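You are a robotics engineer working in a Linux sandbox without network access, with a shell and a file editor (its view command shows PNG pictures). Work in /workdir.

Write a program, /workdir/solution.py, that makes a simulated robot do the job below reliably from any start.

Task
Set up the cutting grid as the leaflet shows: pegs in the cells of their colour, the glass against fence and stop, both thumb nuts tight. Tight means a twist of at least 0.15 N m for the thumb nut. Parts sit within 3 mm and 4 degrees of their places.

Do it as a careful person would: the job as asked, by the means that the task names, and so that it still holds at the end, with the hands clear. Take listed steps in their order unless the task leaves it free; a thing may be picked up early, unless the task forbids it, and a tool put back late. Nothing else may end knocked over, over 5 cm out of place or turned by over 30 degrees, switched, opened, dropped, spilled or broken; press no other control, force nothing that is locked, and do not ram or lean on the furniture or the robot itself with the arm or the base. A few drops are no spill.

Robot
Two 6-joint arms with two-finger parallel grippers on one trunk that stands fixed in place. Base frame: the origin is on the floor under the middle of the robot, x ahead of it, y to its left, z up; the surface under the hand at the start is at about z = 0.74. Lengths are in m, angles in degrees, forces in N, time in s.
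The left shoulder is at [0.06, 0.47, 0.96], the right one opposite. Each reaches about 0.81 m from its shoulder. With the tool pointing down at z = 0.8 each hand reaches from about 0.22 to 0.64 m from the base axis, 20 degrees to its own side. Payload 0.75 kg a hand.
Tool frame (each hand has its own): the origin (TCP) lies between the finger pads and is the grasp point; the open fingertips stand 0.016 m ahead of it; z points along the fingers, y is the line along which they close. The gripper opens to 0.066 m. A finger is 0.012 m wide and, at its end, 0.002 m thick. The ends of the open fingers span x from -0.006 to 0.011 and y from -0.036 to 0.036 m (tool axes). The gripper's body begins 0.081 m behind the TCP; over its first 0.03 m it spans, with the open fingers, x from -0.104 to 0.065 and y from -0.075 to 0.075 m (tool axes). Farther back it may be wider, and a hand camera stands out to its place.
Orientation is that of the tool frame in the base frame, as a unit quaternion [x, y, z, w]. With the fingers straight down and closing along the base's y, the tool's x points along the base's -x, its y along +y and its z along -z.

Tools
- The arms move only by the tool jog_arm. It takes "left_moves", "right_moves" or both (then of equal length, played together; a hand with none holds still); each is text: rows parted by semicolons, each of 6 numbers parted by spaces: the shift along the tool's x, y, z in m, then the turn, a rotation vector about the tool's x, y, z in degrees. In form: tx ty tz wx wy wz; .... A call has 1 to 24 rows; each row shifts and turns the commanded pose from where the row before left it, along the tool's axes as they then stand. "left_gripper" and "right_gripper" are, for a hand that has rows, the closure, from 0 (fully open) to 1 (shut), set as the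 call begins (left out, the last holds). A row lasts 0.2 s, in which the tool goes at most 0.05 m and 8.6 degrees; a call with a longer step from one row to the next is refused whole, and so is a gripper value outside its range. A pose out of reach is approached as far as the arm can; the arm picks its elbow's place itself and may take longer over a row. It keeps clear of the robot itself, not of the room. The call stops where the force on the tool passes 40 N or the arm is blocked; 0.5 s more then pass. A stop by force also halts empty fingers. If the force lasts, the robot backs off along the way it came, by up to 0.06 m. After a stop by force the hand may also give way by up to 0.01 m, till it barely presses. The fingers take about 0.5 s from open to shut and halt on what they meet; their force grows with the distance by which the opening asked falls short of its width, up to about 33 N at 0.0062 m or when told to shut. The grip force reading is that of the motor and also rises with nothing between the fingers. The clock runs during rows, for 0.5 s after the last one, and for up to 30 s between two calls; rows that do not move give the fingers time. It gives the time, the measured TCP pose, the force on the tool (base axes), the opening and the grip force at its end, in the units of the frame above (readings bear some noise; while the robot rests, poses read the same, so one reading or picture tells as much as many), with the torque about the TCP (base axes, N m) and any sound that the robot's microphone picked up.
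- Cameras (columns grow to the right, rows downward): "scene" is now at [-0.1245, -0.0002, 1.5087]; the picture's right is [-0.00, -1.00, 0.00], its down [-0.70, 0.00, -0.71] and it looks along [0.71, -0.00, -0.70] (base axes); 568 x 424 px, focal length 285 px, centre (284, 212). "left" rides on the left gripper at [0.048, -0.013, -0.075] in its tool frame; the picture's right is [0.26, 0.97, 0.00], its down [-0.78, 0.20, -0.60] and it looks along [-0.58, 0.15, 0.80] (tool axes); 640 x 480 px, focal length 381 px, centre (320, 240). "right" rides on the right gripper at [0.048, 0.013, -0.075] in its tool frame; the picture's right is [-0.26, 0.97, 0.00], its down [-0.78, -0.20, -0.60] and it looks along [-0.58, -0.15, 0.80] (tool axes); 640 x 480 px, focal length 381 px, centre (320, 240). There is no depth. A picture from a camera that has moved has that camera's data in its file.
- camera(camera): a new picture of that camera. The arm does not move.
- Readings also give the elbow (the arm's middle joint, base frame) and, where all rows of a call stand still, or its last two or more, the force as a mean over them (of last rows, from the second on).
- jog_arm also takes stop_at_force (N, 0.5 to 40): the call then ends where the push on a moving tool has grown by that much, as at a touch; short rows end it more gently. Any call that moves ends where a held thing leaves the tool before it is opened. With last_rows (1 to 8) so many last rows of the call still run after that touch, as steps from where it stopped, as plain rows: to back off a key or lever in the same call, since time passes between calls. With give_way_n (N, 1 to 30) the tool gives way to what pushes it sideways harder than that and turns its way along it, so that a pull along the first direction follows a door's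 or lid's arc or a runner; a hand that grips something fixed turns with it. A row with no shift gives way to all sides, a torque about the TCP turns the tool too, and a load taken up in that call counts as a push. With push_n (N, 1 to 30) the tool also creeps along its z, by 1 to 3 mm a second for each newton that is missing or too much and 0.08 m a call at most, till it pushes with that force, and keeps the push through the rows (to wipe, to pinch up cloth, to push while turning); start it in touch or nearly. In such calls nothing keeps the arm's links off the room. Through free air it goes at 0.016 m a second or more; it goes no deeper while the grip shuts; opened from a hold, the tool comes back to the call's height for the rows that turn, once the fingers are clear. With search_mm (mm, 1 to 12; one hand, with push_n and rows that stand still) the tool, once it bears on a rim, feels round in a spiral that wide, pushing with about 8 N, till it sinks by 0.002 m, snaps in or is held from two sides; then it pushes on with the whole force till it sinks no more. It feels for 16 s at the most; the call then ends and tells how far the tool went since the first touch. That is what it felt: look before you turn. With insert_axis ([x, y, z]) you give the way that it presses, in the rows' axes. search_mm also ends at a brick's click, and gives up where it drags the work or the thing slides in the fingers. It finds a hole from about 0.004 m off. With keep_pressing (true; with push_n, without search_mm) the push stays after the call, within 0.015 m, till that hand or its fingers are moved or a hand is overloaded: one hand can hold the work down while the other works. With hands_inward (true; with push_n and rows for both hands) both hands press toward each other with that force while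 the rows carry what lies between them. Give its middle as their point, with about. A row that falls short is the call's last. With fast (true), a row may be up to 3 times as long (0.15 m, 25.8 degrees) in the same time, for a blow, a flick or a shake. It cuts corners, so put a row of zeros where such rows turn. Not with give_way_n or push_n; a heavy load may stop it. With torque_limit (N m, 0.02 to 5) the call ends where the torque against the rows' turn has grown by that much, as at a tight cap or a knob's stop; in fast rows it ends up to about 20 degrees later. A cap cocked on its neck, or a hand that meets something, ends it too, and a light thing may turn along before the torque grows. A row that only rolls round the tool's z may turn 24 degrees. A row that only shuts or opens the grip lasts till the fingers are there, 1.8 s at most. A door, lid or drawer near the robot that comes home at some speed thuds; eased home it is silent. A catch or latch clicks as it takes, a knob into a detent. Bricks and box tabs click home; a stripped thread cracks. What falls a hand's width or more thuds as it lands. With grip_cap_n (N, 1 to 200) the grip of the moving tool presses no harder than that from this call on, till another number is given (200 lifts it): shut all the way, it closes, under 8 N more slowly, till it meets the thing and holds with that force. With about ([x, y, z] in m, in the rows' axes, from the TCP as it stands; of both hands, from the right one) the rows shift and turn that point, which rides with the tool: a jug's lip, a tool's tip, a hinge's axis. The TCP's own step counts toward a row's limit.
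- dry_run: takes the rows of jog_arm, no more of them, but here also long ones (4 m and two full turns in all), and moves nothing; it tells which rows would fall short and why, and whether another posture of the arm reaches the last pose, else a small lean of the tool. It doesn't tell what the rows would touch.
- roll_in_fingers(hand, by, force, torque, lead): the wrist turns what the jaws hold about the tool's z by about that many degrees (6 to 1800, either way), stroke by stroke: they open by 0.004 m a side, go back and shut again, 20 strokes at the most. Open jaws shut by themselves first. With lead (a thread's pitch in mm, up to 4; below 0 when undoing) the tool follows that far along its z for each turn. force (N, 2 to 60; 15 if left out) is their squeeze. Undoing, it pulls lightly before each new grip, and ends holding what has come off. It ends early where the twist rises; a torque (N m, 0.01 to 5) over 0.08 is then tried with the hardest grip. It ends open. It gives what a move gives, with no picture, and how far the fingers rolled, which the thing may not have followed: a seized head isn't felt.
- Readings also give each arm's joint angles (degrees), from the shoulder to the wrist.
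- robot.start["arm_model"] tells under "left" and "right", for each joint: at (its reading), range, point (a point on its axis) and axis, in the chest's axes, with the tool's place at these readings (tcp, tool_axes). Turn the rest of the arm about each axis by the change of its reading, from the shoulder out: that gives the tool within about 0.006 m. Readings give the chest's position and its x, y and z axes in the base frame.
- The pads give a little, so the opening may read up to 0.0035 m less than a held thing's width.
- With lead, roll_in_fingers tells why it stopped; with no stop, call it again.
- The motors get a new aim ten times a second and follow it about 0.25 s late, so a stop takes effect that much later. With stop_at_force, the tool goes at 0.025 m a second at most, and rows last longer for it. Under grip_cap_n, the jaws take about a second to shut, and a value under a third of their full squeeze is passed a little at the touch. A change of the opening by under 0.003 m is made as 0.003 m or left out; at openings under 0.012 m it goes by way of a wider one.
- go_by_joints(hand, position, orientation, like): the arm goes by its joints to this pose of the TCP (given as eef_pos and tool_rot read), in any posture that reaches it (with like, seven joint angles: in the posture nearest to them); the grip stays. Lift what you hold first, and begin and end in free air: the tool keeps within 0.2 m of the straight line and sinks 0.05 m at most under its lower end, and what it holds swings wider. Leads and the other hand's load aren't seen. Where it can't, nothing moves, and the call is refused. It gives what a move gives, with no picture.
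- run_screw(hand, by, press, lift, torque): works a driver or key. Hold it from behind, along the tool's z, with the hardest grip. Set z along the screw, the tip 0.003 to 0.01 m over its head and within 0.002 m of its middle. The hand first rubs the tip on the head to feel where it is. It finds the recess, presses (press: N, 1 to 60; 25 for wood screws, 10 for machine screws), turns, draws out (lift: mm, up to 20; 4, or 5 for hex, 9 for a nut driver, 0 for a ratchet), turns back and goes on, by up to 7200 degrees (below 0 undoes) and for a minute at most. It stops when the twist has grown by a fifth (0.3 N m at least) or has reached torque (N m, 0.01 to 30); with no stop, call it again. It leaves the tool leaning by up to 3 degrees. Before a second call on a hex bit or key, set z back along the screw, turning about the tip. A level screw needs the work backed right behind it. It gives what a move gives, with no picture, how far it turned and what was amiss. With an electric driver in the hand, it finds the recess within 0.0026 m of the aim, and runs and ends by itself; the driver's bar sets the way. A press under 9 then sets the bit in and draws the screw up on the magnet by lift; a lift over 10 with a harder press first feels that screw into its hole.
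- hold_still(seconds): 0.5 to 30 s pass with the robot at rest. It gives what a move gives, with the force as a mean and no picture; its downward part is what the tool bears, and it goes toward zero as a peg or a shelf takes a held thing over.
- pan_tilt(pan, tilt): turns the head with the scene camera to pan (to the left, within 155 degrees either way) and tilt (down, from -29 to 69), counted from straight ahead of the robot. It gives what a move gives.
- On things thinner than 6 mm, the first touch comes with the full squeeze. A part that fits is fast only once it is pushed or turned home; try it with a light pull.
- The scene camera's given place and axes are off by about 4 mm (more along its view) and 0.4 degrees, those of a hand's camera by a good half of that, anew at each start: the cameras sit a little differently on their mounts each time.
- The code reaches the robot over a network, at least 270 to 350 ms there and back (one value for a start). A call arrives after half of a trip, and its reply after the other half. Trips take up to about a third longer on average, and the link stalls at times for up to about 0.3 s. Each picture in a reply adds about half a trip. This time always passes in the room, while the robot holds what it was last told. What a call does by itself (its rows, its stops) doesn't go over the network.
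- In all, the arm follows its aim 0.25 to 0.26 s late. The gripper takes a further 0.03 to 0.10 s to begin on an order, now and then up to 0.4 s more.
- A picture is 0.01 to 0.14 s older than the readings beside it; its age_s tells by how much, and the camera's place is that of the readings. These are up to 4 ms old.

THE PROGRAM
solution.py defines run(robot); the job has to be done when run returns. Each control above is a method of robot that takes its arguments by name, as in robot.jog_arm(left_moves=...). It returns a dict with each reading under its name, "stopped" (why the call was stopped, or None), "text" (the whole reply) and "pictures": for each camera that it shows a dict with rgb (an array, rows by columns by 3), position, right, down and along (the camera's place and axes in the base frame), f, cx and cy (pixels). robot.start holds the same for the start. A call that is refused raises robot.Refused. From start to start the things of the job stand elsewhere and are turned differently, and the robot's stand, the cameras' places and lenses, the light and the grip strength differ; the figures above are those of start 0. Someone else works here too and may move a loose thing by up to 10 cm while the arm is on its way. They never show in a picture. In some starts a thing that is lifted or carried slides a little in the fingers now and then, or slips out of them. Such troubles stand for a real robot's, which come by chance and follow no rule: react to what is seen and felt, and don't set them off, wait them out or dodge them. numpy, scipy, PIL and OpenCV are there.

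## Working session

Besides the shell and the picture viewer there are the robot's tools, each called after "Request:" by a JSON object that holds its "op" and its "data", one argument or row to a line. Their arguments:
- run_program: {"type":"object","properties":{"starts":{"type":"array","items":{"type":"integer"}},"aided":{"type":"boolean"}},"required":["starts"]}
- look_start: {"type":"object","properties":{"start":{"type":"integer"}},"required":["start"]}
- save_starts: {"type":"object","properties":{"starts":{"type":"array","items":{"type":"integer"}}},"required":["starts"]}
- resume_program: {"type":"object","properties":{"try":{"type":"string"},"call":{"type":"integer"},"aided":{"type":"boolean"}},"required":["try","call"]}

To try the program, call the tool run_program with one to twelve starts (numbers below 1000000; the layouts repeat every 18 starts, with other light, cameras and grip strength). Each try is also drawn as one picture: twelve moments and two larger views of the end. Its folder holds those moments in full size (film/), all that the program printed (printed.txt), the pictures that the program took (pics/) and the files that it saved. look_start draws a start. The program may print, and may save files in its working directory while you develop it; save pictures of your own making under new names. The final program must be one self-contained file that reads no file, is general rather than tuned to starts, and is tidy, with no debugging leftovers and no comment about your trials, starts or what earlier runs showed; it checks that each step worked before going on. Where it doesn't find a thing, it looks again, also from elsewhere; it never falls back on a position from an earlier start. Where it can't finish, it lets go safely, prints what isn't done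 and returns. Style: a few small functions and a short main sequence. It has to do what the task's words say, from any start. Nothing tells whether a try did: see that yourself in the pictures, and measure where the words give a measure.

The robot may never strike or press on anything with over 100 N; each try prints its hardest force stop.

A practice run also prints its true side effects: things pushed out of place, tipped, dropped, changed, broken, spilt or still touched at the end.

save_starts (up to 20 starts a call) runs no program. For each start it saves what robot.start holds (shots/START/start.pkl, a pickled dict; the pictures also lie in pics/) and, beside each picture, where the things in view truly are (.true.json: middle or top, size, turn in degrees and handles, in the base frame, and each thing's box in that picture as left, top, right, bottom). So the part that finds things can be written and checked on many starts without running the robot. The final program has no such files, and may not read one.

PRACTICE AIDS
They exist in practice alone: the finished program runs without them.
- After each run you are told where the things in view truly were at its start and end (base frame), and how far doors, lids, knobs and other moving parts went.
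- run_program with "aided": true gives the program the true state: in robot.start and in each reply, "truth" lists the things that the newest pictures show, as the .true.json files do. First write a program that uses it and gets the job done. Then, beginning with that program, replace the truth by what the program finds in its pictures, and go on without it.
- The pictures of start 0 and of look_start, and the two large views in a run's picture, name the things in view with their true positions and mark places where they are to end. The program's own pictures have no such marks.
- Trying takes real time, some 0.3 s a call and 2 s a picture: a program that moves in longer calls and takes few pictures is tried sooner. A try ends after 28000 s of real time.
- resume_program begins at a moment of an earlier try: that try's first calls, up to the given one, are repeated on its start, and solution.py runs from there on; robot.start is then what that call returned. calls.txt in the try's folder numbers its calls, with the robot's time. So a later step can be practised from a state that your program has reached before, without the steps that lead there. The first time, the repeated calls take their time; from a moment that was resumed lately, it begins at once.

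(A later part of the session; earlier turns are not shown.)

```bash
cd /workdir/dev; cat src/a_base.py src/b_arm.py src/c_view.py src/d_grid.py
```

```text
"""Set up the glass cutting grid as its leaflet shows.

Both arms first calibrate themselves on the grid's lattice. Each part is then found by
the scene camera, measured by a hand camera, measured again in the fingers and steered
onto its place. Poses are 4x4 matrices; lengths are in m and angles in radians.
"""
import collections
import itertools

import cv2
import numpy as np
from scipy.ndimage import map_coordinates
from scipy.optimize import least_squares
from scipy.spatial.transform import Rotation

MM, DEG = 0.001, np.pi / 180
UP = np.array([0.0, 0.0, 1.0])
TABLE = 0.74
from devtools import log, draw  #DEV


class Trouble(Exception):
    """A step did not work out; the scene has to be looked at again."""


# ---------------------------------------------------------------- geometry

def frame(position=(0, 0, 0), rotation=np.eye(3)):
    pose = np.eye(4)
    pose[:3, :3], pose[:3, 3] = rotation, position
    return pose


def spin(axis, angle):
    """Rotation matrix about axis 0, 1 or 2."""
    c, s, i, j = np.cos(angle), np.sin(angle), (axis + 1) % 3, (axis + 2) % 3
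    matrix = np.eye(3)
    matrix[i, i], matrix[i, j], matrix[j, i], matrix[j, j] = c, -s, s, c
    return matrix


def flat(x, y, z, yaw=0.0):
    return frame((x, y, z), spin(2, yaw))


def nudge(step):
    """Pose from a shift and a rotation vector."""
    return frame(step[:3], cv2.Rodrigues(np.array(step[3:], float))[0])


def inverse(pose):
    return frame(-pose[:3, :3].T @ pose[:3, 3], pose[:3, :3].T)


def gap(a, b):
    """Shift and rotation vector that lead from pose b to pose a, in base axes."""
    return np.r_[a[:3, 3] - b[:3, 3], Rotation.from_matrix(a[:3, :3] @ b[:3, :3].T).as_rotvec()]


def place(pose, points):
    return np.asarray(points) @ pose[:3, :3].T + pose[:3, 3]


def shifted(pose, shift):
    return frame(pose[:3, 3] + shift, pose[:3, :3])


def yaw_of(pose):
    return np.arctan2(pose[1, 0], pose[0, 0])


def wrap(angle, period=2 * np.pi):
    return (angle + period / 2) % period - period / 2


def norm(vector):
    return np.linalg.norm(vector, axis=-1)


def pointing(heading, pitch=0.0):
    """Tool orientation: camera facing the heading, fingers leaning that way by pitch."""
    return spin(2, heading) @ spin(1, np.pi - pitch)


def lattice(radius, step):
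    span = np.arange(-radius, radius + step / 2, step)
    return np.array([(x, y, 0) for x in span for y in span])


def corners(low, high):
    return np.array(list(itertools.product(*zip(low, high))), float)


# ---------------------------------------------------------------- arms

TIP = 0.016                                              # fingertips ahead of the TCP
HEEL, TOE = 0.009, -0.005                                 # their two corners along the tool's x
OPEN = 0.066
DOWN = frame(rotation=pointing(0))
NEAREST = 0.24                                           # x at which the gripper meets the robot's deck
LENS = np.array([47.7, -12.5, -75.0]) * MM               # the left hand's camera in its tool frame
PLAY = np.array([[-0.12, -2.0, -0.6, -0.1, -0.12, -0.15],   # command minus joint angle at
                 [0.12, -0.1, 0.0, 0.1, 0.12, 0.15]]) * DEG   # which a joint moves down / up
SLACK = np.array([0.03, 0.04, 0.05, 0.1, 0.1, 0.15]) * DEG   # errors not worth a correction


class Arm:
    """One arm: kinematics, calibration and moves that make up for joint friction."""

    def __init__(self, robot, side):
        self.robot, self.side = robot, side
        self.sign = 1 if side == "left" else -1
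        model = robot.start["arm_model"][side]
        points = np.array(model["point"] + [model["tcp"]])[[1, 3, 5, 7]]
        self.shoulder = points[0] + robot.start["chest position"]
        self.links = norm(np.diff(points, axis=0))
        self.offsets, self.mount = np.zeros(6), np.eye(4)
        picture = robot.start["pictures"][side]
        self.read(robot.start)
        tool, camera = self.forward(self.q), camera_pose(picture)
        self.lens = frame(LENS * [1, self.sign, 1], tool[:3, :3].T @ camera[:3, :3])
        self.bias = gap(camera, tool @ self.lens)[:3]
        self.white = white_level(picture)
        self.aim, self.play, self.held, self.parked = self.q.copy(), PLAY.copy(), None, False

    def forward(self, q):
        upper = spin(2, q[0]) @ spin(1, q[1])
        fore = upper @ spin(1, q[2])
        hand = fore @ spin(2, q[3]) @ spin(1, q[4]) @ spin(2, q[5])
        return frame(self.shoulder + self.links @ [upper[:, 2], fore[:, 2], hand[:, 2]], hand)

    def joints(self, pose):
        upper, fore, hand = self.links
        x, y, z = wrist = pose[:3, 3] - hand * pose[:3, 2] - self.shoulder
        elbow = np.arccos(np.clip((wrist @ wrist - upper**2 - fore**2) / (2 * upper * fore), -1, 1))
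        lift = np.arctan2(np.hypot(x, y), z) - np.arctan2(fore * np.sin(elbow), upper + fore * np.cos(elbow))
        waist = np.arctan2(y, x)
        r = (spin(2, waist) @ spin(1, lift + elbow)).T @ pose[:3, :3]
        return np.array([waist, lift, elbow, np.arctan2(r[1, 2], r[0, 2]),
                         np.arccos(np.clip(r[2, 2], -1, 1)), np.arctan2(r[2, 1], -r[2, 0])])

    def ease(self, pose, roll=75 * DEG):
        """Angle by which the tightest joint stays inside its useful range."""
        q = self.joints(pose) - self.offsets
        room = place(self.forward(q), (0, 0, -0.1))[0] - NEAREST
        return min(q[2] - 22 * DEG, 140 * DEG - q[2], roll - abs(q[3]),
                   q[4] - 20 * DEG, 115 * DEG - q[4], 160 * DEG - abs(q[5]), 15 * room)

    def least_x(self):
        """How near the tool truly comes to the robot, which keeps clear of itself by its readings."""
        q = self.joints(frame((NEAREST, 0, 0.8), pointing(0)))
        return place(self.forward(q + self.offsets), (0, 0, -0.1))[0]

    def bearing(self, point):
        return np.arctan2(point[1] - self.shoulder[1], point[0] - self.shoulder[0])

    @property
    def pose(self):
        return self.forward(self.q + self.offsets)

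    def read(self, reply):
        rotation = Rotation.from_quat(reply[self.side + "_tool_rot"]).as_matrix()
        self.q = self.joints(frame(reply[self.side + "_eef_pos"], rotation))
        self.force = np.array(reply[self.side + "_wrist_force"])
        self.width = reply[self.side + "_width"]
        self.twist = reply[self.side + "_ft_torque"][2]
        self.posture = list(reply[self.side + "_joint angles"])

    def jog(self, path, **options):
        """Command these joint vectors, one row each. False if the arm was stopped."""
        poses, self.parked = [self.forward(q) for q in [self.aim, *path]], False
        steps = [gap(inverse(a) @ b, np.eye(4)) for a, b in zip(poses, poses[1:])]
        rows = [" ".join(f"{v:.6f}" for v in (*s[:3], *s[3:] / DEG)) for s in steps]
        for first in range(0, len(rows), 24):
            reply = self.robot.jog_arm(**{self.side + "_moves": ";".join(rows[first:first + 24])}, **options)
            self.read(reply)
            print(self.side, len(rows), 'aim', (np.array(path[-1]) / DEG).round(2), 'lag', ((path[-1] - self.q) / DEG).round(2), (self.pose[:3, 3] / MM).round(1), self.force, self.twist, self.width, options, reply['stopped'], reply['text'][reply['text'].index('head pan'):].split('\n')[1:], file=open('jog.txt', 'a'))  #DEV
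            if reply["stopped"] or "out of reach" in reply["text"]:
                self.aim = self.q.copy()
                return False
            self.aim = np.array(path[:first + 24][-1])
        return True

    def line(self, first, last, step):
        """Joint vectors that take the TCP straight from first to last, within the arm's reach."""
        begin, end = self.forward(first)[:3, 3], self.forward(last)[:3, 3]
        turn = np.abs(last - first)
        angle = min(turn.sum(), turn[[0, 3, 5]].sum() + abs((last - first)[[1, 2, 4]].sum()) + turn[4])
        count = int(max(norm(end - begin) / step, angle / (7.5 * DEG))) + 1
        path = []
        for share in np.arange(1, count) / count:
            pose = self.forward(first + share * (last - first))
            pose[:3, 3] = begin + share * (end - begin)
            wrist = pose[:3, 3] - self.links[2] * pose[:3, 2] - self.shoulder
            excess = max(norm(wrist) - 0.99 * self.links[:2].sum(), 0)
            path.append(self.joints(shifted(pose, -excess * wrist * [1, 1, 0] / norm(wrist[:2]))))
        return path + [last]

    def move(self, pose, step=0.035, **options):
        """One straight move, each joint commanded as far ahead as its friction needs."""
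        before, goal = self.q, self.joints(pose) - self.offsets
        way, lag = goal - before, self.aim - before
        low, high = self.play + np.outer([0.12, -0.12], self.play[1] - self.play[0])
        lead = np.where(way > 0, np.maximum(high, lag), np.minimum(low, lag))
        lead = np.where(np.abs(way) > 1.5 * DEG, np.where(way > 0, self.play[1], self.play[0]), lead)
        first, aim = (np.where(np.abs(way) > SLACK, q + lead, self.aim) for q in (before, goal))
        if not self.jog(self.line(self.aim, first, 0.03) + self.line(first, aim, step) + [aim] * 2, **options):
            return False
        for j in (1, 2):
            if abs(way[j]) > 1.5 * DEG and abs(self.q[j] - goal[j]) < 1.2 * DEG:
                self.play[int(way[j] > 0), j] += 0.7 * (goal[j] - self.q[j])
        return True

    def slopes(self):
        """Change of the fingertips' x, y, z and yaw with each joint."""
        tips = [self.forward(self.q + 1e-4 * row) @ frame((0, 0, TIP)) for row in np.eye(7, 6)]
        return np.array([gap(tip, tips[6])[[0, 1, 2, 5]] for tip in tips[:6]]).T / 1e-4

    def sink(self, depth, aside=(0, 0, 0)):
        """Command the fingertips down and aside (x, y, yaw), sparing the sticky waist and elbow."""
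        slopes, step = self.slopes(), np.zeros(6)
        step[[1, 3, 4, 5]] = np.linalg.solve(slopes[:, [1, 3, 4, 5]], np.insert(np.float64(aside), 2, -depth))
        if depth >= 0 and step[1] < SLACK[1]:
            step[1], step[3:] = 0, np.linalg.solve(slopes[[0, 1, 3], 3:], aside)
        first = self.aim.copy()
        if step[1] > 0:
            first[1] = max(first[1], self.q[1] + self.play[1, 1] - 0.25 * DEG)
        self.jog([first] + self.line(first, first + step, 0.003) + [first + step] * 2)

    def trim(self, pose):
        """A small step toward a pose that is no higher than the tool."""
        miss = gap(pose @ frame((0, 0, TIP)), self.pose @ frame((0, 0, TIP)))
        self.sink(max(-miss[2], 0), miss[[0, 1, 5]])

    def circle(self, first, last, twist, depth=0.0):
        """Wrist spiral between these radii, twisting to and fro and sinking by that depth."""
        share = np.arange(1, 22) / 21
        angles, radii = share * 6 * np.pi, first + share * (last - first)
        steps = np.c_[radii * np.cos(angles), radii * np.sin(angles), -depth * share, twist * np.sin(angles * 1.4)]
        steps = np.r_[steps, [(0, 0, -depth, 0)] * 2]
        path, slopes = np.tile(self.aim, (len(steps), 1)), self.slopes()
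        path[:, [1, 3, 4, 5]] += np.linalg.solve(slopes[:, [1, 3, 4, 5]], steps.T).T
        self.jog(list(path))

    def reset(self, pose):
        """Go to a pose by an absolute order, so that the command is known exactly again."""
        aim = self.joints(pose) - self.offsets
        order = self.forward(aim)
        self.read(self.robot.go_by_joints(hand=self.side, position=order[:3, 3].tolist(), like=self.posture,
                                          orientation=Rotation.from_matrix(order[:3, :3]).as_quat().tolist()))
        self.aim = aim

    def go(self, pose, within=0.004, tries=6, **options):
        """Move through free air and correct until the TCP is that close."""
        for _ in range(tries):
            if not self.move(pose, **options):
                raise Trouble(f"the {self.side} arm was stopped on its way")
            miss = gap(pose, self.pose)
            if norm(miss[:3]) < within and norm(miss[3:]) < max(within * 6, 0.3 * DEG):
                break

    def grip(self, width, rows=4, **options):
        closure = float(np.clip(1 - width / OPEN, 0, 1))
        self.jog([self.aim] * rows, **{self.side + "_gripper": closure}, **options)

    def roll(self, angle, step=22 * DEG, wait=0, **options):
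        """Turn the last joint alone to this angle. False if the twist stopped it."""
        angles = np.linspace(self.aim[5], angle, int(abs(angle - self.aim[5]) / step) + 2)[1:]
        return self.jog([self.aim] * wait + [np.r_[self.aim[:5], a] for a in angles], **options)

    def look(self):
        picture = self.robot.camera(camera=self.side)["pictures"][self.side]
        q = self.joints(shifted(camera_pose(picture), -self.bias) @ inverse(self.lens))
        self.q, tool = q, self.forward(q + self.offsets)
        return View(picture, tool @ self.lens @ self.mount, self.white, tool, self.width)


# ---------------------------------------------------------------- pictures

PALETTE = {"table": (-0.27, -0.18), "grey": (0, 0), "wood": (0.28, -0.36), "red": (0.9, -0.09),
           "yellow": (0.15, -0.9), "blue": (-0.37, 0.54), "teal": (-1.0, 0)}   # log R/G and log B/G
FINGER = np.r_[corners((-6, 0, 16), (11, 6, 16)), corners((-15, 0, -70), (25, 36, -36))] * MM


def camera_pose(picture):
    axes = np.c_[picture["right"], picture["down"], picture["along"]]
    return frame(picture["position"], Rotation.from_matrix(axes).as_matrix())


def white_level(picture):
    """Log colour that a grey as bright as the green table has in this camera."""
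    level = np.log(cv2.GaussianBlur(np.float32(picture["rgb"]), (0, 0), 1) + 8).reshape(-1, 3)
    green = (level[:, 1] - level[:, [0, 2]].max(1)) * (level[:, 1] > 4)
    return np.median(level[green > max(0.08, np.quantile(green, 0.97) / 2)], 0) - np.insert(PALETTE["table"], 1, 0)


class View:
    """A picture with the pose of its camera and a mask of what the fingers hide."""

    def __init__(self, picture, camera, white, tool=None, width=0):
        self.rgb = cv2.GaussianBlur(np.float32(picture["rgb"]), (0, 0), 0.7 if tool is not None else 0.4)
        self.focal, self.centre = picture["f"], np.array([picture["cx"], picture["cy"]]) - 0.5
        self.camera, self.tool = camera, tool
        self.raw = (picture, camera, white, tool, width)  #DEV
        level = np.float32(np.log(self.rgb + 8) - white)
        self.light, tint = level.mean(2), level[..., ::2] - level[..., 1:2]
        self.unlike = {name: norm(tint - np.float32(value)) for name, value in PALETTE.items()}
        self.hidden = np.zeros(self.light.shape, np.uint8)
        if tool is not None:
            fingers = [place(tool, (FINGER + [0, width / 2, 0]) * [1, side, 1]) for side in (1, -1)]
            near = cv2.dilate(self.cover(fingers), np.ones((25, 25)))
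            dull = self.like("grey") + self.like("table") + self.like("wood") > 0.5
            dark = cv2.morphologyEx(np.uint8(dull & (self.light < -0.4)), cv2.MORPH_CLOSE, np.ones((3, 3)))
            self.hidden = cv2.dilate(cv2.morphologyEx(dark, cv2.MORPH_OPEN, np.ones((7, 7))) & near, np.ones((7, 7)))

    def like(self, colour, rivals=PALETTE):
        """Map from 0 to 1 of how surely each pixel has this colour and not a rival one."""
        rival = np.min([self.unlike[name] for name in rivals if name != colour], 0)
        return np.clip(0.5 + 4 * (rival - self.unlike[colour]), 0, 1)

    def pixels(self, points):
        local = place(inverse(self.camera), points)
        return self.focal * local[..., :2] / np.maximum(local[..., 2:], 0.002) + self.centre

    def ground(self, uv, height):
        """Points at this height that these pixels show."""
        rays = np.c_[(uv - self.centre) / self.focal, np.ones(len(uv))] @ self.camera[:3, :3].T
        return self.camera[:3, 3] + rays * (height - self.camera[2, 3]) / np.minimum(rays[:, 2:], -1e-3)

    def cover(self, solids):
        """Mask of the pixels that these convex solids cover."""
        mask = np.zeros(self.light.shape, np.uint8)
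        for points in solids:
            cv2.fillConvexPoly(mask, cv2.convexHull(np.int32(self.pixels(points) * 16)), 1, shift=4)
        return mask

    def disk(self, diameter):
        """Mask as wide as a thing of this diameter on the table in the middle of the picture."""
        pixels = self.focal * diameter * self.camera[2, 2] / (TABLE - self.camera[2, 3])
        return cv2.getStructuringElement(cv2.MORPH_ELLIPSE, (int(pixels) | 1,) * 2)

    def sample(self, image, points):
        return pick(image, self.pixels(points))

    def clear(self, uv):
        inside = (uv > 3).all(-1) & (uv < np.array(self.hidden.shape[::-1]) - 4).all(-1)
        return inside & (pick(self.hidden, uv, 0) == 0)

    def sees(self, points):
        return self.clear(self.pixels(points))

    def rates(self, pose, points, directions):
        """Picture normals of edges of a model, and their pixel shift per nudge of its pose."""
        local = place(inverse(self.camera) @ pose, points)
        rotation = (inverse(self.camera) @ pose)[:3, :3]
        plane = np.cross(local, directions @ rotation.T)
        plane /= np.maximum(norm(plane[:, :2]), 1e-9)[:, None]
        pull = self.focal / local[:, 2:] * plane @ rotation
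        return plane[:, :2], np.c_[pull, np.cross(points, pull)]


def pick(image, uv, order=1):
    if image.ndim == 3:
        return np.stack([pick(image[..., k], uv, order) for k in range(image.shape[2])], -1)
    return map_coordinates(image, [uv[..., 1], uv[..., 0]], order=order, mode="nearest")


def grow(mask, pixels):
    return cv2.dilate(mask, np.ones((2 * pixels + 1,) * 2))


def peak(response, offsets):
    """Place and height of the maximum in each row, between the samples."""
    k = np.clip(response.argmax(1), 1, len(offsets) - 2)
    left, top, right = (response[np.arange(len(k)), k + d] for d in (-1, 0, 1))
    between = np.clip((left - right) / np.minimum(2 * (left - 2 * top + right), -1e-9), -1, 1)
    return offsets[k] + between * (offsets[1] - offsets[0]), top * (top >= np.maximum(left, right))


def robust_step(rates, shifts, weights, scale, stiffness, home):
    """Nudge that explains most of the pixel shifts, held by springs toward the nudge home."""
    step = np.zeros(6)
    for width in (1, 1, 0.6, 0.4, 0.4):
        w = weights / (1 + ((shifts - rates @ step) / np.maximum(scale * width, 0.5))**2)**2
        step = np.linalg.solve(rates.T @ (rates * w[:, None]) + np.diag(stiffness),
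                               rates.T @ (w * shifts) + stiffness * home)
    return step


# ---------------------------------------------------------------- the grid

PITCH, WALL, COLUMNS, ROWS = 0.018, 0.002, 16, 12
DECK = TABLE + 0.016                                     # the grid's frame lies on its top
GRID_HALF = np.array([COLUMNS, ROWS]) * PITCH / 2 + WALL / 2
MARKED = {"red": [(1, 3), (5, 3)], "yellow": [(1, 5), (1, 6)], "blue": [(7, 1), (8, 1), (7, 10), (8, 10)]}


def cell(i, j):
    return np.stack(np.broadcast_arrays((i - (COLUMNS - 1) / 2) * PITCH, (j - (ROWS - 1) / 2) * PITCH, 0.0), -1)


def wall_points():
    """Points on the middle of the walls' tops, with the direction of their wall."""
    rows = [(*cell(i + a, j + b), *direction)
            for along in (-0.22, 0, 0.22)
            for a, b, direction in ((-0.5, along, (0, 1, 0)), (along, -0.5, (1, 0, 0)))
            for i in range(COLUMNS + direction[1]) for j in range(ROWS + direction[0])]
    return np.array(rows)[:, :3], np.array(rows)[:, 3:]


WALLS, WALL_WAYS = wall_points()


def snap_to_walls(view, pose, chosen, reach, guess, stiffness):
    """One fitting step of the chosen wall points to bright bands in the picture."""
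    points, ways = WALLS[chosen], WALL_WAYS[chosen]
    across = np.cross(ways, UP)
    rates = view.rates(pose, points, ways)[1]
    scale = np.sum(rates[:, :3] * across, 1)
    offsets, blur = np.linspace(-reach, reach, 25), np.maximum(0.4 * MM, 1 / np.abs(scale))[:, None]

    def level(shift):
        return view.sample(view.light, place(pose, points[:, None] + across[:, None] * (offsets + shift)[..., None]))

    rise, fall = (np.maximum(level(s * (WALL / 2 - blur)) - level(s * (WALL / 2 + blur)), 0) for s in (-1, 1))
    shifts, strength = peak(np.sqrt(rise * fall), offsets)
    step = robust_step(rates, shifts * scale, strength > 0.12, np.abs(scale) * reach / 2,
                       stiffness, gap(inverse(pose) @ guess, np.eye(4)))
    return pose @ nudge(step), (strength > 0.12) & (np.abs(shifts * scale - rates @ step) < 0.8)


def match_cells(view, pose, clear, most):
    """Shift the lattice by whole cells so that its outline and colours fit; also the misfit.

    A seated peg hides its cell, but shows the same colour a little higher.
    """
    i, j = np.mgrid[-3:COLUMNS + 3, -3:ROWS + 3]
    points = place(pose, cell(i, j))
    seen, table = clear(points), view.sample(view.like("table"), points) > 0.4
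    likes = {colour: view.like(colour, ["grey", "table", "teal", *MARKED]) for colour in MARKED}
    patches = place(pose, cell(i, j)[:, :, None] + lattice(0.004, 0.004))
    low, high = ({colour: (view.sees(p) & (view.sample(likes[colour], p) > 0.5)).any(-1) for colour in MARKED}
                 for p in (patches, patches[:, :, 4:5] + 0.013 * UP))

    def misfit(shift, doubt):
        a, b = i - shift[0], j - shift[1]
        within = (a >= 0) & (a < COLUMNS) & (b >= 0) & (b < ROWS)
        marks = [(colour, (a == m) & (b == n)) for colour in MARKED for m, n in MARKED[colour]]
        wrong = sum(4 * (at & seen & ~low[colour]).sum() for colour, at in marks) + (seen & table & within).sum()
        right = sum((at & (low[colour] | high[colour])).sum() for colour, at in marks)
        return wrong + doubt * (0.3 * (seen & ~table & ~within).sum() + norm(shift) - 2 * right)

    shift = min(itertools.product(range(-most, most + 1), repeat=2), key=lambda s: misfit(s, 1))
    return pose @ flat(shift[0] * PITCH, shift[1] * PITCH, 0), misfit(shift, 0)


def fit_grid(view, guess, solids=(), cells=0, near=False):
    """The grid's pose from the lattice that these solids leave in sight; None if it doesn't fit.

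    The guess may be off by so many whole cells; a near one is trusted for height and tilt.
    """
    covered = cv2.dilate(view.cover(solids), np.ones((9, 9)))

    def clear(points):
        return view.sees(points) & (pick(covered, view.pixels(points), 0) == 0)

    seen = clear(place(guess, WALLS))
    if seen.sum() < 40:
        return None
    uv = view.pixels(place(guess, WALLS[seen]))
    seed = WALLS[seen][norm(uv - np.median(uv, 0)).argmin()]
    distance = norm(WALLS - seed)
    patch = WALLS[seen & (distance < 0.05)]
    span = np.arange(-9, 9, 1.5) * MM
    tried = [guess @ flat(*seed + [x, y, 0], turn * DEG) @ frame(-seed)
             for x in span for y in span for turn in ((-2, 0, 2) if near else (-6, -3, 0, 3, 6))]
    pose = tried[view.sample(view.light, np.array([place(t, patch) for t in tried])).mean(1).argmax()]
    springs = np.array([1e4, 1e4, 1e6, 4e4, 4e4, 4e3] if near else [1e4] * 3 + [4e3] * 3)
    for radius, reach in ((45, 4), (60, 4), (80, 4), (110, 4), (150, 4), (400, 3), (400, 2)):
        chosen = clear(place(pose, WALLS)) & (distance < radius * MM)
        pose, good = snap_to_walls(view, pose, chosen, reach * MM, guess, springs)
    pose, misfit = match_cells(view, pose, clear, cells)
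    for reach in (2, 1.2, 1):
        pose, good = snap_to_walls(view, pose, clear(place(pose, WALLS)), reach * MM, pose, springs / 100)
    log('   grid fit', good.sum(), len(good), 'misfit', round(misfit, 1), (gap(pose, guess) / ([MM] * 3 + [DEG] * 3)).round(1))  #DEV
    return pose if good.sum() > 30 and good.mean() > 0.6 and misfit < 7 else None
```

```bash
cd /workdir/dev; cat src/e_parts.py src/f_cal.py src/g_hand.py
```

```text
# ---------------------------------------------------------------- the parts

def box(length, width, low, high, x=0, y=0):
    return np.array([(1, 1), (-1, 1), (-1, -1), (1, -1)]) * [length / 2, width / 2] + [x, y], low, high


def disc(diameter, low, high, x=0):
    angles = (np.arange(12) + 0.5) * 30 * DEG
    return np.c_[np.cos(angles), np.sin(angles)] * diameter / 2 + [x, 0], low, high


def pegs(x, low=1):
    return [box(15.2, 15.2, low, low + 9, side * x) for side in (-1, 1)]


class Shape:
    """Upright prisms in mm, the origin under their middle: their edges, and what else they hide."""

    def __init__(self, colour, prisms, holes=(), extras=(), rounding=0.8):
        self.colour, self.rounding = colour, rounding * MM
        self.solids = [np.array([(*p, z) for p in ring for z in (low, high)]) * MM
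                       for ring, low, high in (*prisms, *extras)]
        self.size = np.ptp(np.concatenate(self.solids), axis=0)
        self.body = Shape(colour, prisms[:1], extras=extras) if len(prisms) > 1 else self   # without the pegs
        rows = []
        for k, (ring, low, high) in enumerate([*prisms, *((ring[::-1], low, high) for ring, low, high in holes)]):
            ring = np.c_[ring, np.zeros(len(ring))]
            sides = np.cross(np.roll(ring, -1, 0) - ring, UP)
            sides /= norm(sides)[:, None]
            for a, b, side, before in zip(ring, np.roll(ring, -1, 0), sides, np.roll(sides, 1, 0)):
                for p, q, other in ((a + high * UP, b + high * UP, UP), (a + low * UP, b + low * UP, -UP),
                                    (a + low * UP, a + high * UP, before)):
                    count = int(norm(q - p) / 1.5 + 0.5)
                    rows += [(*(p + (q - p) * (n + 0.5) / count) * MM, *side, *other, high - low < 1, k >= len(prisms))
                             for n in range(count)]
        rows = np.array(rows)
        self.points, self.faces = rows[:, :3], rows[:, 3:9].reshape(-1, 2, 3)
        self.flat, self.hole = rows[:, 9] > 0, rows[:, 10] > 0

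    def edges(self, view, pose):
        """The outline: model points, their pixels, normals pointing off the part, and rates.

        Edges of tall faces that are seen nearly edge-on are left out: such faces mirror the room.
        """
        sight = place(inverse(pose), view.camera[:3, 3]) - self.points
        facing = np.einsum("nkd,nd->nk", self.faces, sight) / norm(sight)[:, None]
        normals, rates = view.rates(pose, self.points, np.cross(self.faces[:, 0], self.faces[:, 1]))
        outward = np.sign(np.sum(rates[:, :3] * self.faces[np.arange(len(facing)), facing.argmin(1)], 1))[:, None]
        normals, rates, uv = normals * outward, rates * outward, view.pixels(place(pose, self.points))
        covered = pick(view.cover([place(pose, solid) for solid in self.solids]), uv + 2.5 * normals, 0) > 0
        grazing = 0.25 if self.size[2] > 0.004 and not self.flat.all() else 0
        rim = (facing.max(1) > grazing) & ((facing.min(1) < 0) | self.flat) & (self.hole | ~covered)
        keep = rim & (sight @ pose[:3, :3].T @ view.camera[:3, 2] < -0.02)
        inset = self.rounding * (np.abs(facing).sum(1) / np.maximum(norm(facing), 1e-6) - 1) * norm(rates[:, :3])
        return self.points[keep], (uv - normals * inset[:, None])[keep], normals[keep], rates[keep]


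SHAPES = {
    "stop": Shape("yellow", [box(40, 18, 10, 26), *pegs(9)]),
    "fence": Shape("red", [box(100, 18, 10, 24), *pegs(36)]),
    "foot": Shape("blue", [box(40, 22, 10, 22), *pegs(9)], extras=[disc(6, 22, 35)]),
    "glass": Shape("teal", [box(170, 50, 0, 3)], rounding=0),
    "bar": Shape("grey", [box(194, 24, 13.9, 14)], holes=[disc(7, 13.9, 14, -81), disc(7, 13.9, 14, 81)], rounding=0),
    "nut": Shape("grey", [disc(28, 4, 16)], holes=[disc(6.5, 15.9, 16)]),
    "fence on edge": Shape("red", [box(100, 14, 0, 18), *(box(15.2, 9, 1.4, 16.6, x, -11.5) for x in (-36, 36))]),
    "fence upside down": Shape("red", [box(100, 18, 0, 14), *pegs(36, 14)]),
    "bar on edge": Shape("grey", [box(122, 14, 23.9, 24), *(box(36, 6, 23.9, 24, x, 4) for x in (-79, 79))],
                         rounding=0),
    "bar upside down": Shape("grey", [box(122, 24, 13.9, 14), *(box(36, 24, 5.9, 6, x) for x in (-79, 79))],
                             holes=[disc(7, 5.9, 6, x) for x in (-81, 81)],
                             extras=[box(0.1, 24, 6, 14, x) for x in (-61, 61)], rounding=0),
}
TOPPLED = {"fence upside down": ("fence on edge", 7, 9), "fence on edge": ("fence", 9, 17),   # after a quarter turn,
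           "bar upside down": ("bar on edge", 7, 12), "bar on edge": ("bar", 12, 7)}   # and the axis' heights in mm


def kind_of(name):
    return name.split()[0]


def postures(kind):
    return [posture for posture in SHAPES if kind_of(posture) == kind]


def search(view, shape, like, poses, shifts, margin=2 * MM):
    """Of these poses, each with these shifts, the one whose outline best parts like from unlike."""
    best, found = -1, poses[0]
    for pose in poses:
        points, _, normals, rates = shape.edges(view, pose)
        chosen = slice(None, None, max(len(points) // 60, 1) if len(shifts) > 100 else 1)
        uv = view.pixels(place(pose, points[chosen]) + shifts[:, None])
        across = normals[chosen] * np.maximum(margin * norm(rates[chosen, :3]), 1)[:, None]
        seen = view.clear(uv)
        contrast = pick(like, uv - across) - pick(like, uv + across)
        scores = np.sum(contrast * seen, 1) / np.maximum(seen.sum(1), 0.5 * len(across) + 1)
        if scores.max() > best:
            best, found = scores.max(), shifted(pose, shifts[scores.argmax()])
    return found, best


def find_edges(view, colour, uv, normals, reach):
    """For each pixel: how far along its normal the colour ends, and whether it does so there."""
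    like, offsets, ahead = view.like(colour), np.arange(-reach, reach + 0.1, 0.5), normals[:, None]
    uv = uv[:, None] + ahead * offsets[:, None]
    inner, outer = pick(view.rgb, uv - ahead), pick(view.rgb, uv + ahead)
    strength = (norm(inner - outer) / (norm(inner + outer) + 60) * pick(like, uv - 3 * ahead)
                * (1 - 0.8 * pick(like, uv + 3 * ahead)))
    shifts, strength = peak(strength, offsets)
    return shifts, strength > 0.012


def refine(view, shape, guess, free=False):
    """Fit a part's outline, at the height and tilt of the guess unless it is free; also the share that fits."""
    pose, stiffness = guess, np.array([1e5, 1e5, 2e4, 300, 10, 4] if free else [1e5, 1e5, 4e10, 1e8, 1e8, 4])
    for reach in (10, 10, 7, 5, 3, 3, 2, 2):
        _, uv, normals, rates = shape.edges(view, pose)
        shifts, found = find_edges(view, shape.colour, uv, normals, reach)
        found &= view.clear(uv + normals * shifts[:, None])
        step = robust_step(rates, shifts, found, reach / 1.5, stiffness, gap(inverse(pose) @ guess, np.eye(4)))
        pose = pose @ nudge(step)
    seen = view.clear(uv)
    return pose, np.sum(seen & found & (np.abs(shifts - rates @ step) < 1.2)) / max(seen.sum(), 25)


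def find_hole(view, nut, radius=0.005):
    """Middle of the dark hole in the top of a nut that is near this pose, and how dark it is."""
    spots = lattice(radius, 0.0002) + 0.016 * UP
    ring = np.c_[disc(2, 0, 0)[0], np.zeros(12)]
    depth = sum(sign * view.sample(view.light, place(nut, spots[:, None] + size * MM * ring)).mean(1) / 2
                for size, sign in ((2.2, -1), (2.9, -1), (3.6, 1), (4.3, 1)))
    return place(nut, spots[depth.argmax()]), depth.max()


# ---------------------------------------------------------------- calibration

TRAVEL = TABLE + 0.10                                    # TCP height between places


def solve_calibration(arms, shots, grid):
    """Joint offsets, camera mounts and grid pose that explain the shots; also the worst miss."""
    spread = np.r_[np.tile(np.r_[[3 * DEG] * 6, 2 * MM, 2 * MM, 4 * MM, [0.3 * DEG] * 3], 2), 0.02, 0.02, 0.1]

    def misses(x):
        values = x * spread
        for arm, own in zip(arms, values[:24].reshape(2, 12)):
            arm.offsets, arm.mount = own[:6], nudge(own[6:])
        pose = grid @ flat(*values[24:26], 0, values[26])
        errors = [gap(pose @ seen @ inverse(arm.lens @ arm.mount), arm.forward(q + arm.offsets))
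                  for arm, q, seen in shots]
        return np.array(errors) / ([0.5 * MM] * 3 + [0.1 * DEG] * 3), pose

    best = least_squares(lambda x: np.r_[misses(x)[0].ravel(), x], np.zeros(27), method="lm").x
    errors, pose = misses(best)
    return pose, np.abs(errors).max()


def viewpoint(arm, target, height=TABLE + 0.14, turn=0.0, pitch=0.0):
    """A reachable tool pose at that height whose camera looks at the target, or near it."""
    rotation = pointing(arm.bearing(target) + turn, pitch)
    lens = frame(rotation=rotation) @ arm.lens
    depth = (target[2] - height - lens[2, 3]) / lens[2, 2]
    pose = frame(target - depth * lens[:3, 2] - lens[:3, 3], rotation)
    back = (arm.shoulder - pose[:3, 3]) * [1, 1, 0]
    for _ in range(30):
        if arm.joints(pose)[2] > 35 * DEG:
            break
        pose = shifted(pose, 0.01 * back / norm(back))
    return shifted(pose, (max(NEAREST + 0.02 - place(pose, (0, 0, -0.1))[0], 0), 0, 0))


def rise(arm, height=TRAVEL):
    """Straight up to this height."""
    if arm.pose[2, 3] < height - 0.01:
        arm.move(shifted(arm.pose, (height - arm.pose[2, 3]) * UP), step=0.02)


def let_go(arm, room=0.012, height=TRAVEL):
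    """Open the fingers a little and lift them off."""
    if 0.008 < arm.width < OPEN - 0.004:
        arm.grip(min(arm.width + room, OPEN), rows=5)
    arm.held = None
    rise(arm, height)
    if arm.width < OPEN - 0.004:
        arm.grip(OPEN)


def park(arm):
    """Open the hand and take it out of the way of the head's camera and of the other arm."""
    if not arm.parked:
        pose = frame((0.27, arm.sign * 0.56, 1.0), pointing(0))
        let_go(arm)
        arm.go(pose, within=1)
        arm.reset(pose)
        arm.parked = True


def calibrate(arms, grid):
    """Look at the grid from many postures with each arm; the grid's pose."""
    shots = []
    for arm in arms:
        arm.offsets, arm.mount = np.zeros(6), np.eye(4)
    for arm in arms:
        missed = 0
        for height, turn, pitch in ((0.95, 0, 0), (0.93, -35, -15), (0.88, -70, 0), (0.86, -30, 20), (0.85, 0, 0),
                                    (0.86, 0, 25), (0.86, 35, 15), (0.88, 70, -5), (0.88, 20, -20)):
            arm.go(viewpoint(arm, grid[:3, 3], height, arm.sign * turn * DEG, pitch * DEG), within=1)
            view = arm.look()
            pose = fit_grid(view, grid, cells=3)
            draw(view, [], 'cal', pose) if pose is None else None  #DEV
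            worst, missed = 0, missed + (pose is None)
            if pose is not None:
                shots.append((arm, arm.q, inverse(pose) @ view.camera))
                grid, worst = solve_calibration(arms, shots, grid)
                log('  cal', arm.side, round(worst, 1), (arm.offsets / DEG).round(2), grid[:2, 3].round(4), round(yaw_of(grid) / DEG, 2))  #DEV
            if worst > 6 or missed > 2:
                raise Trouble("the pictures of the grid do not agree")
        park(arm)
    return grid


# ---------------------------------------------------------------- handling parts

TIPS = {"stop": 13.5 * MM, "fence": 13 * MM, "foot": 12.5 * MM, "glass": -2.3 * MM, "bar": 3 * MM, "nut": 5.5 * MM,
        "fence on edge": 4 * MM, "fence upside down": 3 * MM, "bar on edge": 9 * MM, "bar upside down": 3 * MM}
FLATS = 0.0262                                           # a nut gripped off its flats reads narrower
SHADES = {"bar": 1, "nut": -1}                           # grey parts that are brighter or darker than the grid
Fit = collections.namedtuple("Fit", "kind pose kind_merit pose_merit")
UNITS = np.array([MM] * 3 + [DEG] * 3); FITS = []  #DEV


def along_sight(pose, eye, heights):
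    """The poses at these heights that look like this one from the eye, the nearest first."""
    sight = pose[:3, 3] - eye
    return [shifted(pose, sight * lift / sight[2]) for lift in sorted(np.array(heights) - pose[2, 3], key=abs)]


def spill(view, shape, pose, like):
    """Share of the band around a fitted part that has the part's colour all the same."""
    cover = view.cover([place(pose, solid) for solid in shape.solids])
    band = grow(cover, 7) > grow(cover, 2)
    return np.sum(like[band] > 0.8) / max(band.sum(), 1)


def outline_fits(view, kind, guess, radius, turn, loose):
    """The fits near this guess with their merits. A long, loose part may lie at another height, or aslant."""
    shape = SHAPES[kind].body if kind not in TOPPLED and TABLE + 0.003 < guess[2, 3] < DECK - 0.005 else SHAPES[kind]
    like = view.like(shape.colour)
    if kind_of(kind) in SHADES:
        shade = cv2.morphologyEx(SHADES[kind_of(kind)] * (view.light + 0.1), cv2.MORPH_OPEN, view.disk(0.004))
        like = like * np.clip(0.55 + 3 * shade, 0.3, 1)
    poses = [guess @ flat(0, 0, 0, a * turn) for a in np.linspace(-1, 1, 7 + 6 * int(turn > 10 * DEG))]
    pose, _ = refine(view, shape, search(view, shape, like, poses, lattice(radius, radius / 12))[0])
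    pose, _ = search(view, shape, like, [pose], np.outer(np.linspace(-0.25, 0.25, 91) * shape.size[0], pose[:3, 0]))
    for free in (False, True)[:1 + (loose and shape.size[0] > 0.05)]:
        pose, share = refine(view, shape, pose, free)
        contrast = search(view, shape, like, [pose], np.zeros((1, 3)))[1]
        merit = share + contrast - 0.02 * (kind in TOPPLED) - 2 * (kind_of(kind) == "fence") * spill(view, shape, pose, like)
        afloat = np.abs((place(pose, shape.points) - place(guess, shape.points))[:, 2]).max()
        trust = 0.03 if share > 0.85 and kind_of(kind) in ("glass", "bar") else -0.2
        FITS.append((kind, free, round(float(share), 2), round(float(merit - share - min(afloat / 0.03, 0.2)), 2), round(float(pose[2, 3] - TABLE) / MM, 1), pose))  #DEV
        if pose[2, 3] > TABLE - 0.005 and contrast > 0.25 and share > (0.65 if kind in TOPPLED else 0.4):
            yield Fit(kind, pose, merit - min(afloat / 0.03, 0.2), merit + free * trust)


def locate(view, guesses, radius=0.008, turn=3 * DEG, loose=True):
    """Kind and pose of the part near one of these guesses."""
    FITS.clear()  #DEV
    fits = [fit for kind, guess in guesses for fit in outline_fits(view, kind, guess, radius, turn, loose)]
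    if not fits:
        log('  no fit', *sorted([f[:5] for f in FITS], key=lambda f: -f[2] - f[3])[:2]); draw(view, [(SHAPES[guesses[0][0]], guesses[0][1])], 'loc_' + kind_of(guesses[0][0]))  #DEV
        raise Trouble(f"the {guesses[0][0]} is not where it was seen")
    kind = max(fits, key=lambda fit: fit.kind_merit).kind
    pose = max((fit for fit in fits if fit.kind == kind), key=lambda fit: fit.pose_merit).pose
    log('  locate', *[f[:5] for f in FITS if f[5] is pose][0], gap(pose, guesses[0][1]) / UNITS, *sorted([f[:5] for f in FITS if f[0] != kind], key=lambda f: -f[2] - f[3])[:1]); draw(view, [(SHAPES[kind], pose)], 'loc_' + kind_of(kind))  #DEV
    return kind, pose


class Held:
    """A part that the fingers have just closed on: they centre it and turn it square."""

    def __init__(self, arm, kind, pose):
        self.arm, self.kind, self.shape, self.width = arm, kind, SHAPES[kind], arm.width
        view = arm.look()
        hold = inverse(view.tool) @ pose
        side = hold[:3, np.abs(hold[1, :2]).argmax()]
        square = np.cross(side * np.sign(side[1]), [0, 1, 0]) * (kind != "nut")
        self.hold = frame((hold[0, 3], 0, hold[2, 3]), nudge(np.r_[0, 0, 0, square])[:3, :3] @ hold[:3, :3])
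        self.origin, self.row = view.tool @ self.hold, self.far_end(view, 0, 12)
        log('  gripped', kind, self.width, gap(self.hold, hold) / UNITS, 'row', self.row); draw(view, [(self.shape, self.pose)], 'grip_' + kind)  #DEV

    @property
    def pose(self):
        return self.arm.pose @ self.hold

    def solids(self):
        return [place(self.pose, solid) for solid in self.shape.solids]

    def far_end(self, view, around, reach):
        """Picture rows by which the end that points away from the camera lies beyond its place."""
        _, uv, normals, _ = self.shape.edges(view, view.tool @ self.hold)
        end = normals[:, 1] > 0.75
        shifts, found = find_edges(view, self.shape.colour, uv[end] + [0, around], normals[end], reach)
        shifts = shifts[found] / normals[end][found, 1]
        return around + np.median(shifts) if len(shifts) > 0.4 * end.sum() else np.nan

    def in_place(self, view):
        """Whether the part still sits as gripped. A nut is followed by its hole."""
        if self.kind == "nut":
            hole, depth = find_hole(view, view.tool @ self.hold)
            self.hold[0, 3] = place(inverse(view.tool), hole)[0]
            log('  hole', place(inverse(view.tool), hole) / MM, round(depth, 2))  #DEV
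            return depth > 0.2 and abs(self.hold[0, 3]) < 0.004
        log('  in hand', self.kind, self.arm.width, round(self.far_end(view, self.row, 6) - self.row, 2) if self.row == self.row else None)  #DEV
        return abs(self.row) < 7 and abs(self.far_end(view, self.row, 6) - self.row) < 4

    def look(self):
        view = self.arm.look()
        if abs(self.arm.width - self.width) > 0.003 or not self.in_place(view):
            draw(view, [(self.shape, self.pose)], 'slid_' + self.kind)  #DEV
            raise Trouble(f"the {self.kind} has slipped in the fingers")
        return view

    def tool_for(self, pose, height=0.0):
        return shifted(pose, height * UP) @ inverse(self.hold)


def grasp_pose(kind, turn, pitch=0.0, along=0.0):
    """Tool pose in the part's frame, with the lower corner of the fingertips at its height."""
    lift = max(HEEL * np.sin(pitch), TOE * np.sin(pitch))
    tips = frame((0.008 * np.sin(pitch), 0, TIPS[kind] + lift), pointing(0, pitch))
    return flat(along, 0, 0, turn) @ tips @ frame((0, 0, -TIP))


def span_of(kind, grasp):
    """Width of the part between the fingers."""
    return SHAPES[kind].body.size[0 if kind != "nut" and abs(grasp[0, 1]) > 0.7 else 1]


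def lower(arm, pose, heights):
    """Settle on a pose from above, in ever finer steps."""
    for height in heights:
        if height > 0.004:
            arm.move(shifted(pose, height * UP), step=0.008)
        else:
            arm.trim(shifted(pose, height * UP))


def gentle_force(arm):
    """Force reading at which the hovering tool would press lightly."""
    return np.clip(arm.force[2], 2, 5) + 3.5


def press(arm, level, force):
    """Sink in small steps until the TCP is at that level or the tool reads that force."""
    for _ in range(12):
        left = arm.pose[2, 3] - level
        if left < 0.3 * MM or arm.force[2] > force:
            return
        arm.sink(np.clip(0.7 * left, MM, 3 * MM))
        log('   press', round((arm.pose[2, 3] - level) / MM, 1), arm.force)  #DEV


def centre_nut(arm):
    """Grip the nut crosswise until two grips in a row have met its flats, which centres it."""
    for _ in range(4):
        on_flats = arm.width > FLATS
        arm.grip(0.036)
        arm.roll(arm.aim[5] - np.sign(arm.aim[5]) * (90 if on_flats else 105) * DEG)
        arm.grip(0, rows=6)
        log('  cross grip', on_flats, arm.width)  #DEV
        if on_flats and arm.width > FLATS:
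            return


def take(bench, arm, kind, guesses, grasp):
    """Measure the part from close by and grip it."""
    width = span_of(kind, grasp)
    arm.go(shifted(guesses[0] @ grasp, 0.075 * UP), within=1)
    arm.go(shifted(guesses[0] @ grasp, 0.045 * UP), within=0.003)
    _, pose = locate(bench.mask_parts(arm.look()), [(kind, guess) for guess in guesses])
    tool = shifted(pose @ grasp, np.clip(bench.clash(pose @ grasp, width) - 0.3 * MM, 0, 0.004) * UP)
    arm.grip(width + 0.018)
    for height in (0.02, 0.012, 0.012):
        lower(arm, tool, (height, 0.007, 0.003))
        press(arm, tool[2, 3] + 0.0005, gentle_force(arm))
        log('  at grasp', gap(arm.pose, tool) / UNITS, arm.force, 'raised', round((tool - pose @ grasp)[2, 3] / MM, 1))  #DEV
        miss = np.abs(gap(arm.pose, tool)[:3])
        if np.max(miss / [2.5, 2.5, 1.5]) < MM:
            break
        if miss[2] > 0.008:
            raise Trouble(f"the fingers do not get down to the {kind}")
    if kind == "glass" and (tool - pose @ grasp)[2, 3] > 0.003:   # it leans: half shut, the fingers get deeper
        arm.grip(width + 0.005)
        arm.sink(0.0025)
        log('  half shut', gap(arm.pose, pose @ grasp) / UNITS, arm.force, arm.width)  #DEV
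    arm.grip(0, rows=6)
    if kind == "nut" and grasp[2, 2] < -0.999:
        centre_nut(arm)
        pose = frame((*(arm.pose @ frame((0, 0, TIP)))[:2, 3], pose[2, 3]), pose[:3, :3])
    if abs(arm.width - width + 0.0007) > 0.002:
        log('  width', arm.width)  #DEV
        raise Trouble(f"the fingers did not get the {kind}")
    arm.held = Held(arm, kind, pose)
    return arm.held


def set_down(held, pose):
    """Put the part down on this spot."""
    arm = held.arm
    rise(arm)
    arm.go(held.tool_for(pose, 0.05))
    lower(arm, held.tool_for(pose), (0.02, 0.008))
    press(arm, held.tool_for(pose)[2, 3], gentle_force(arm) - 1)
    let_go(arm)
```

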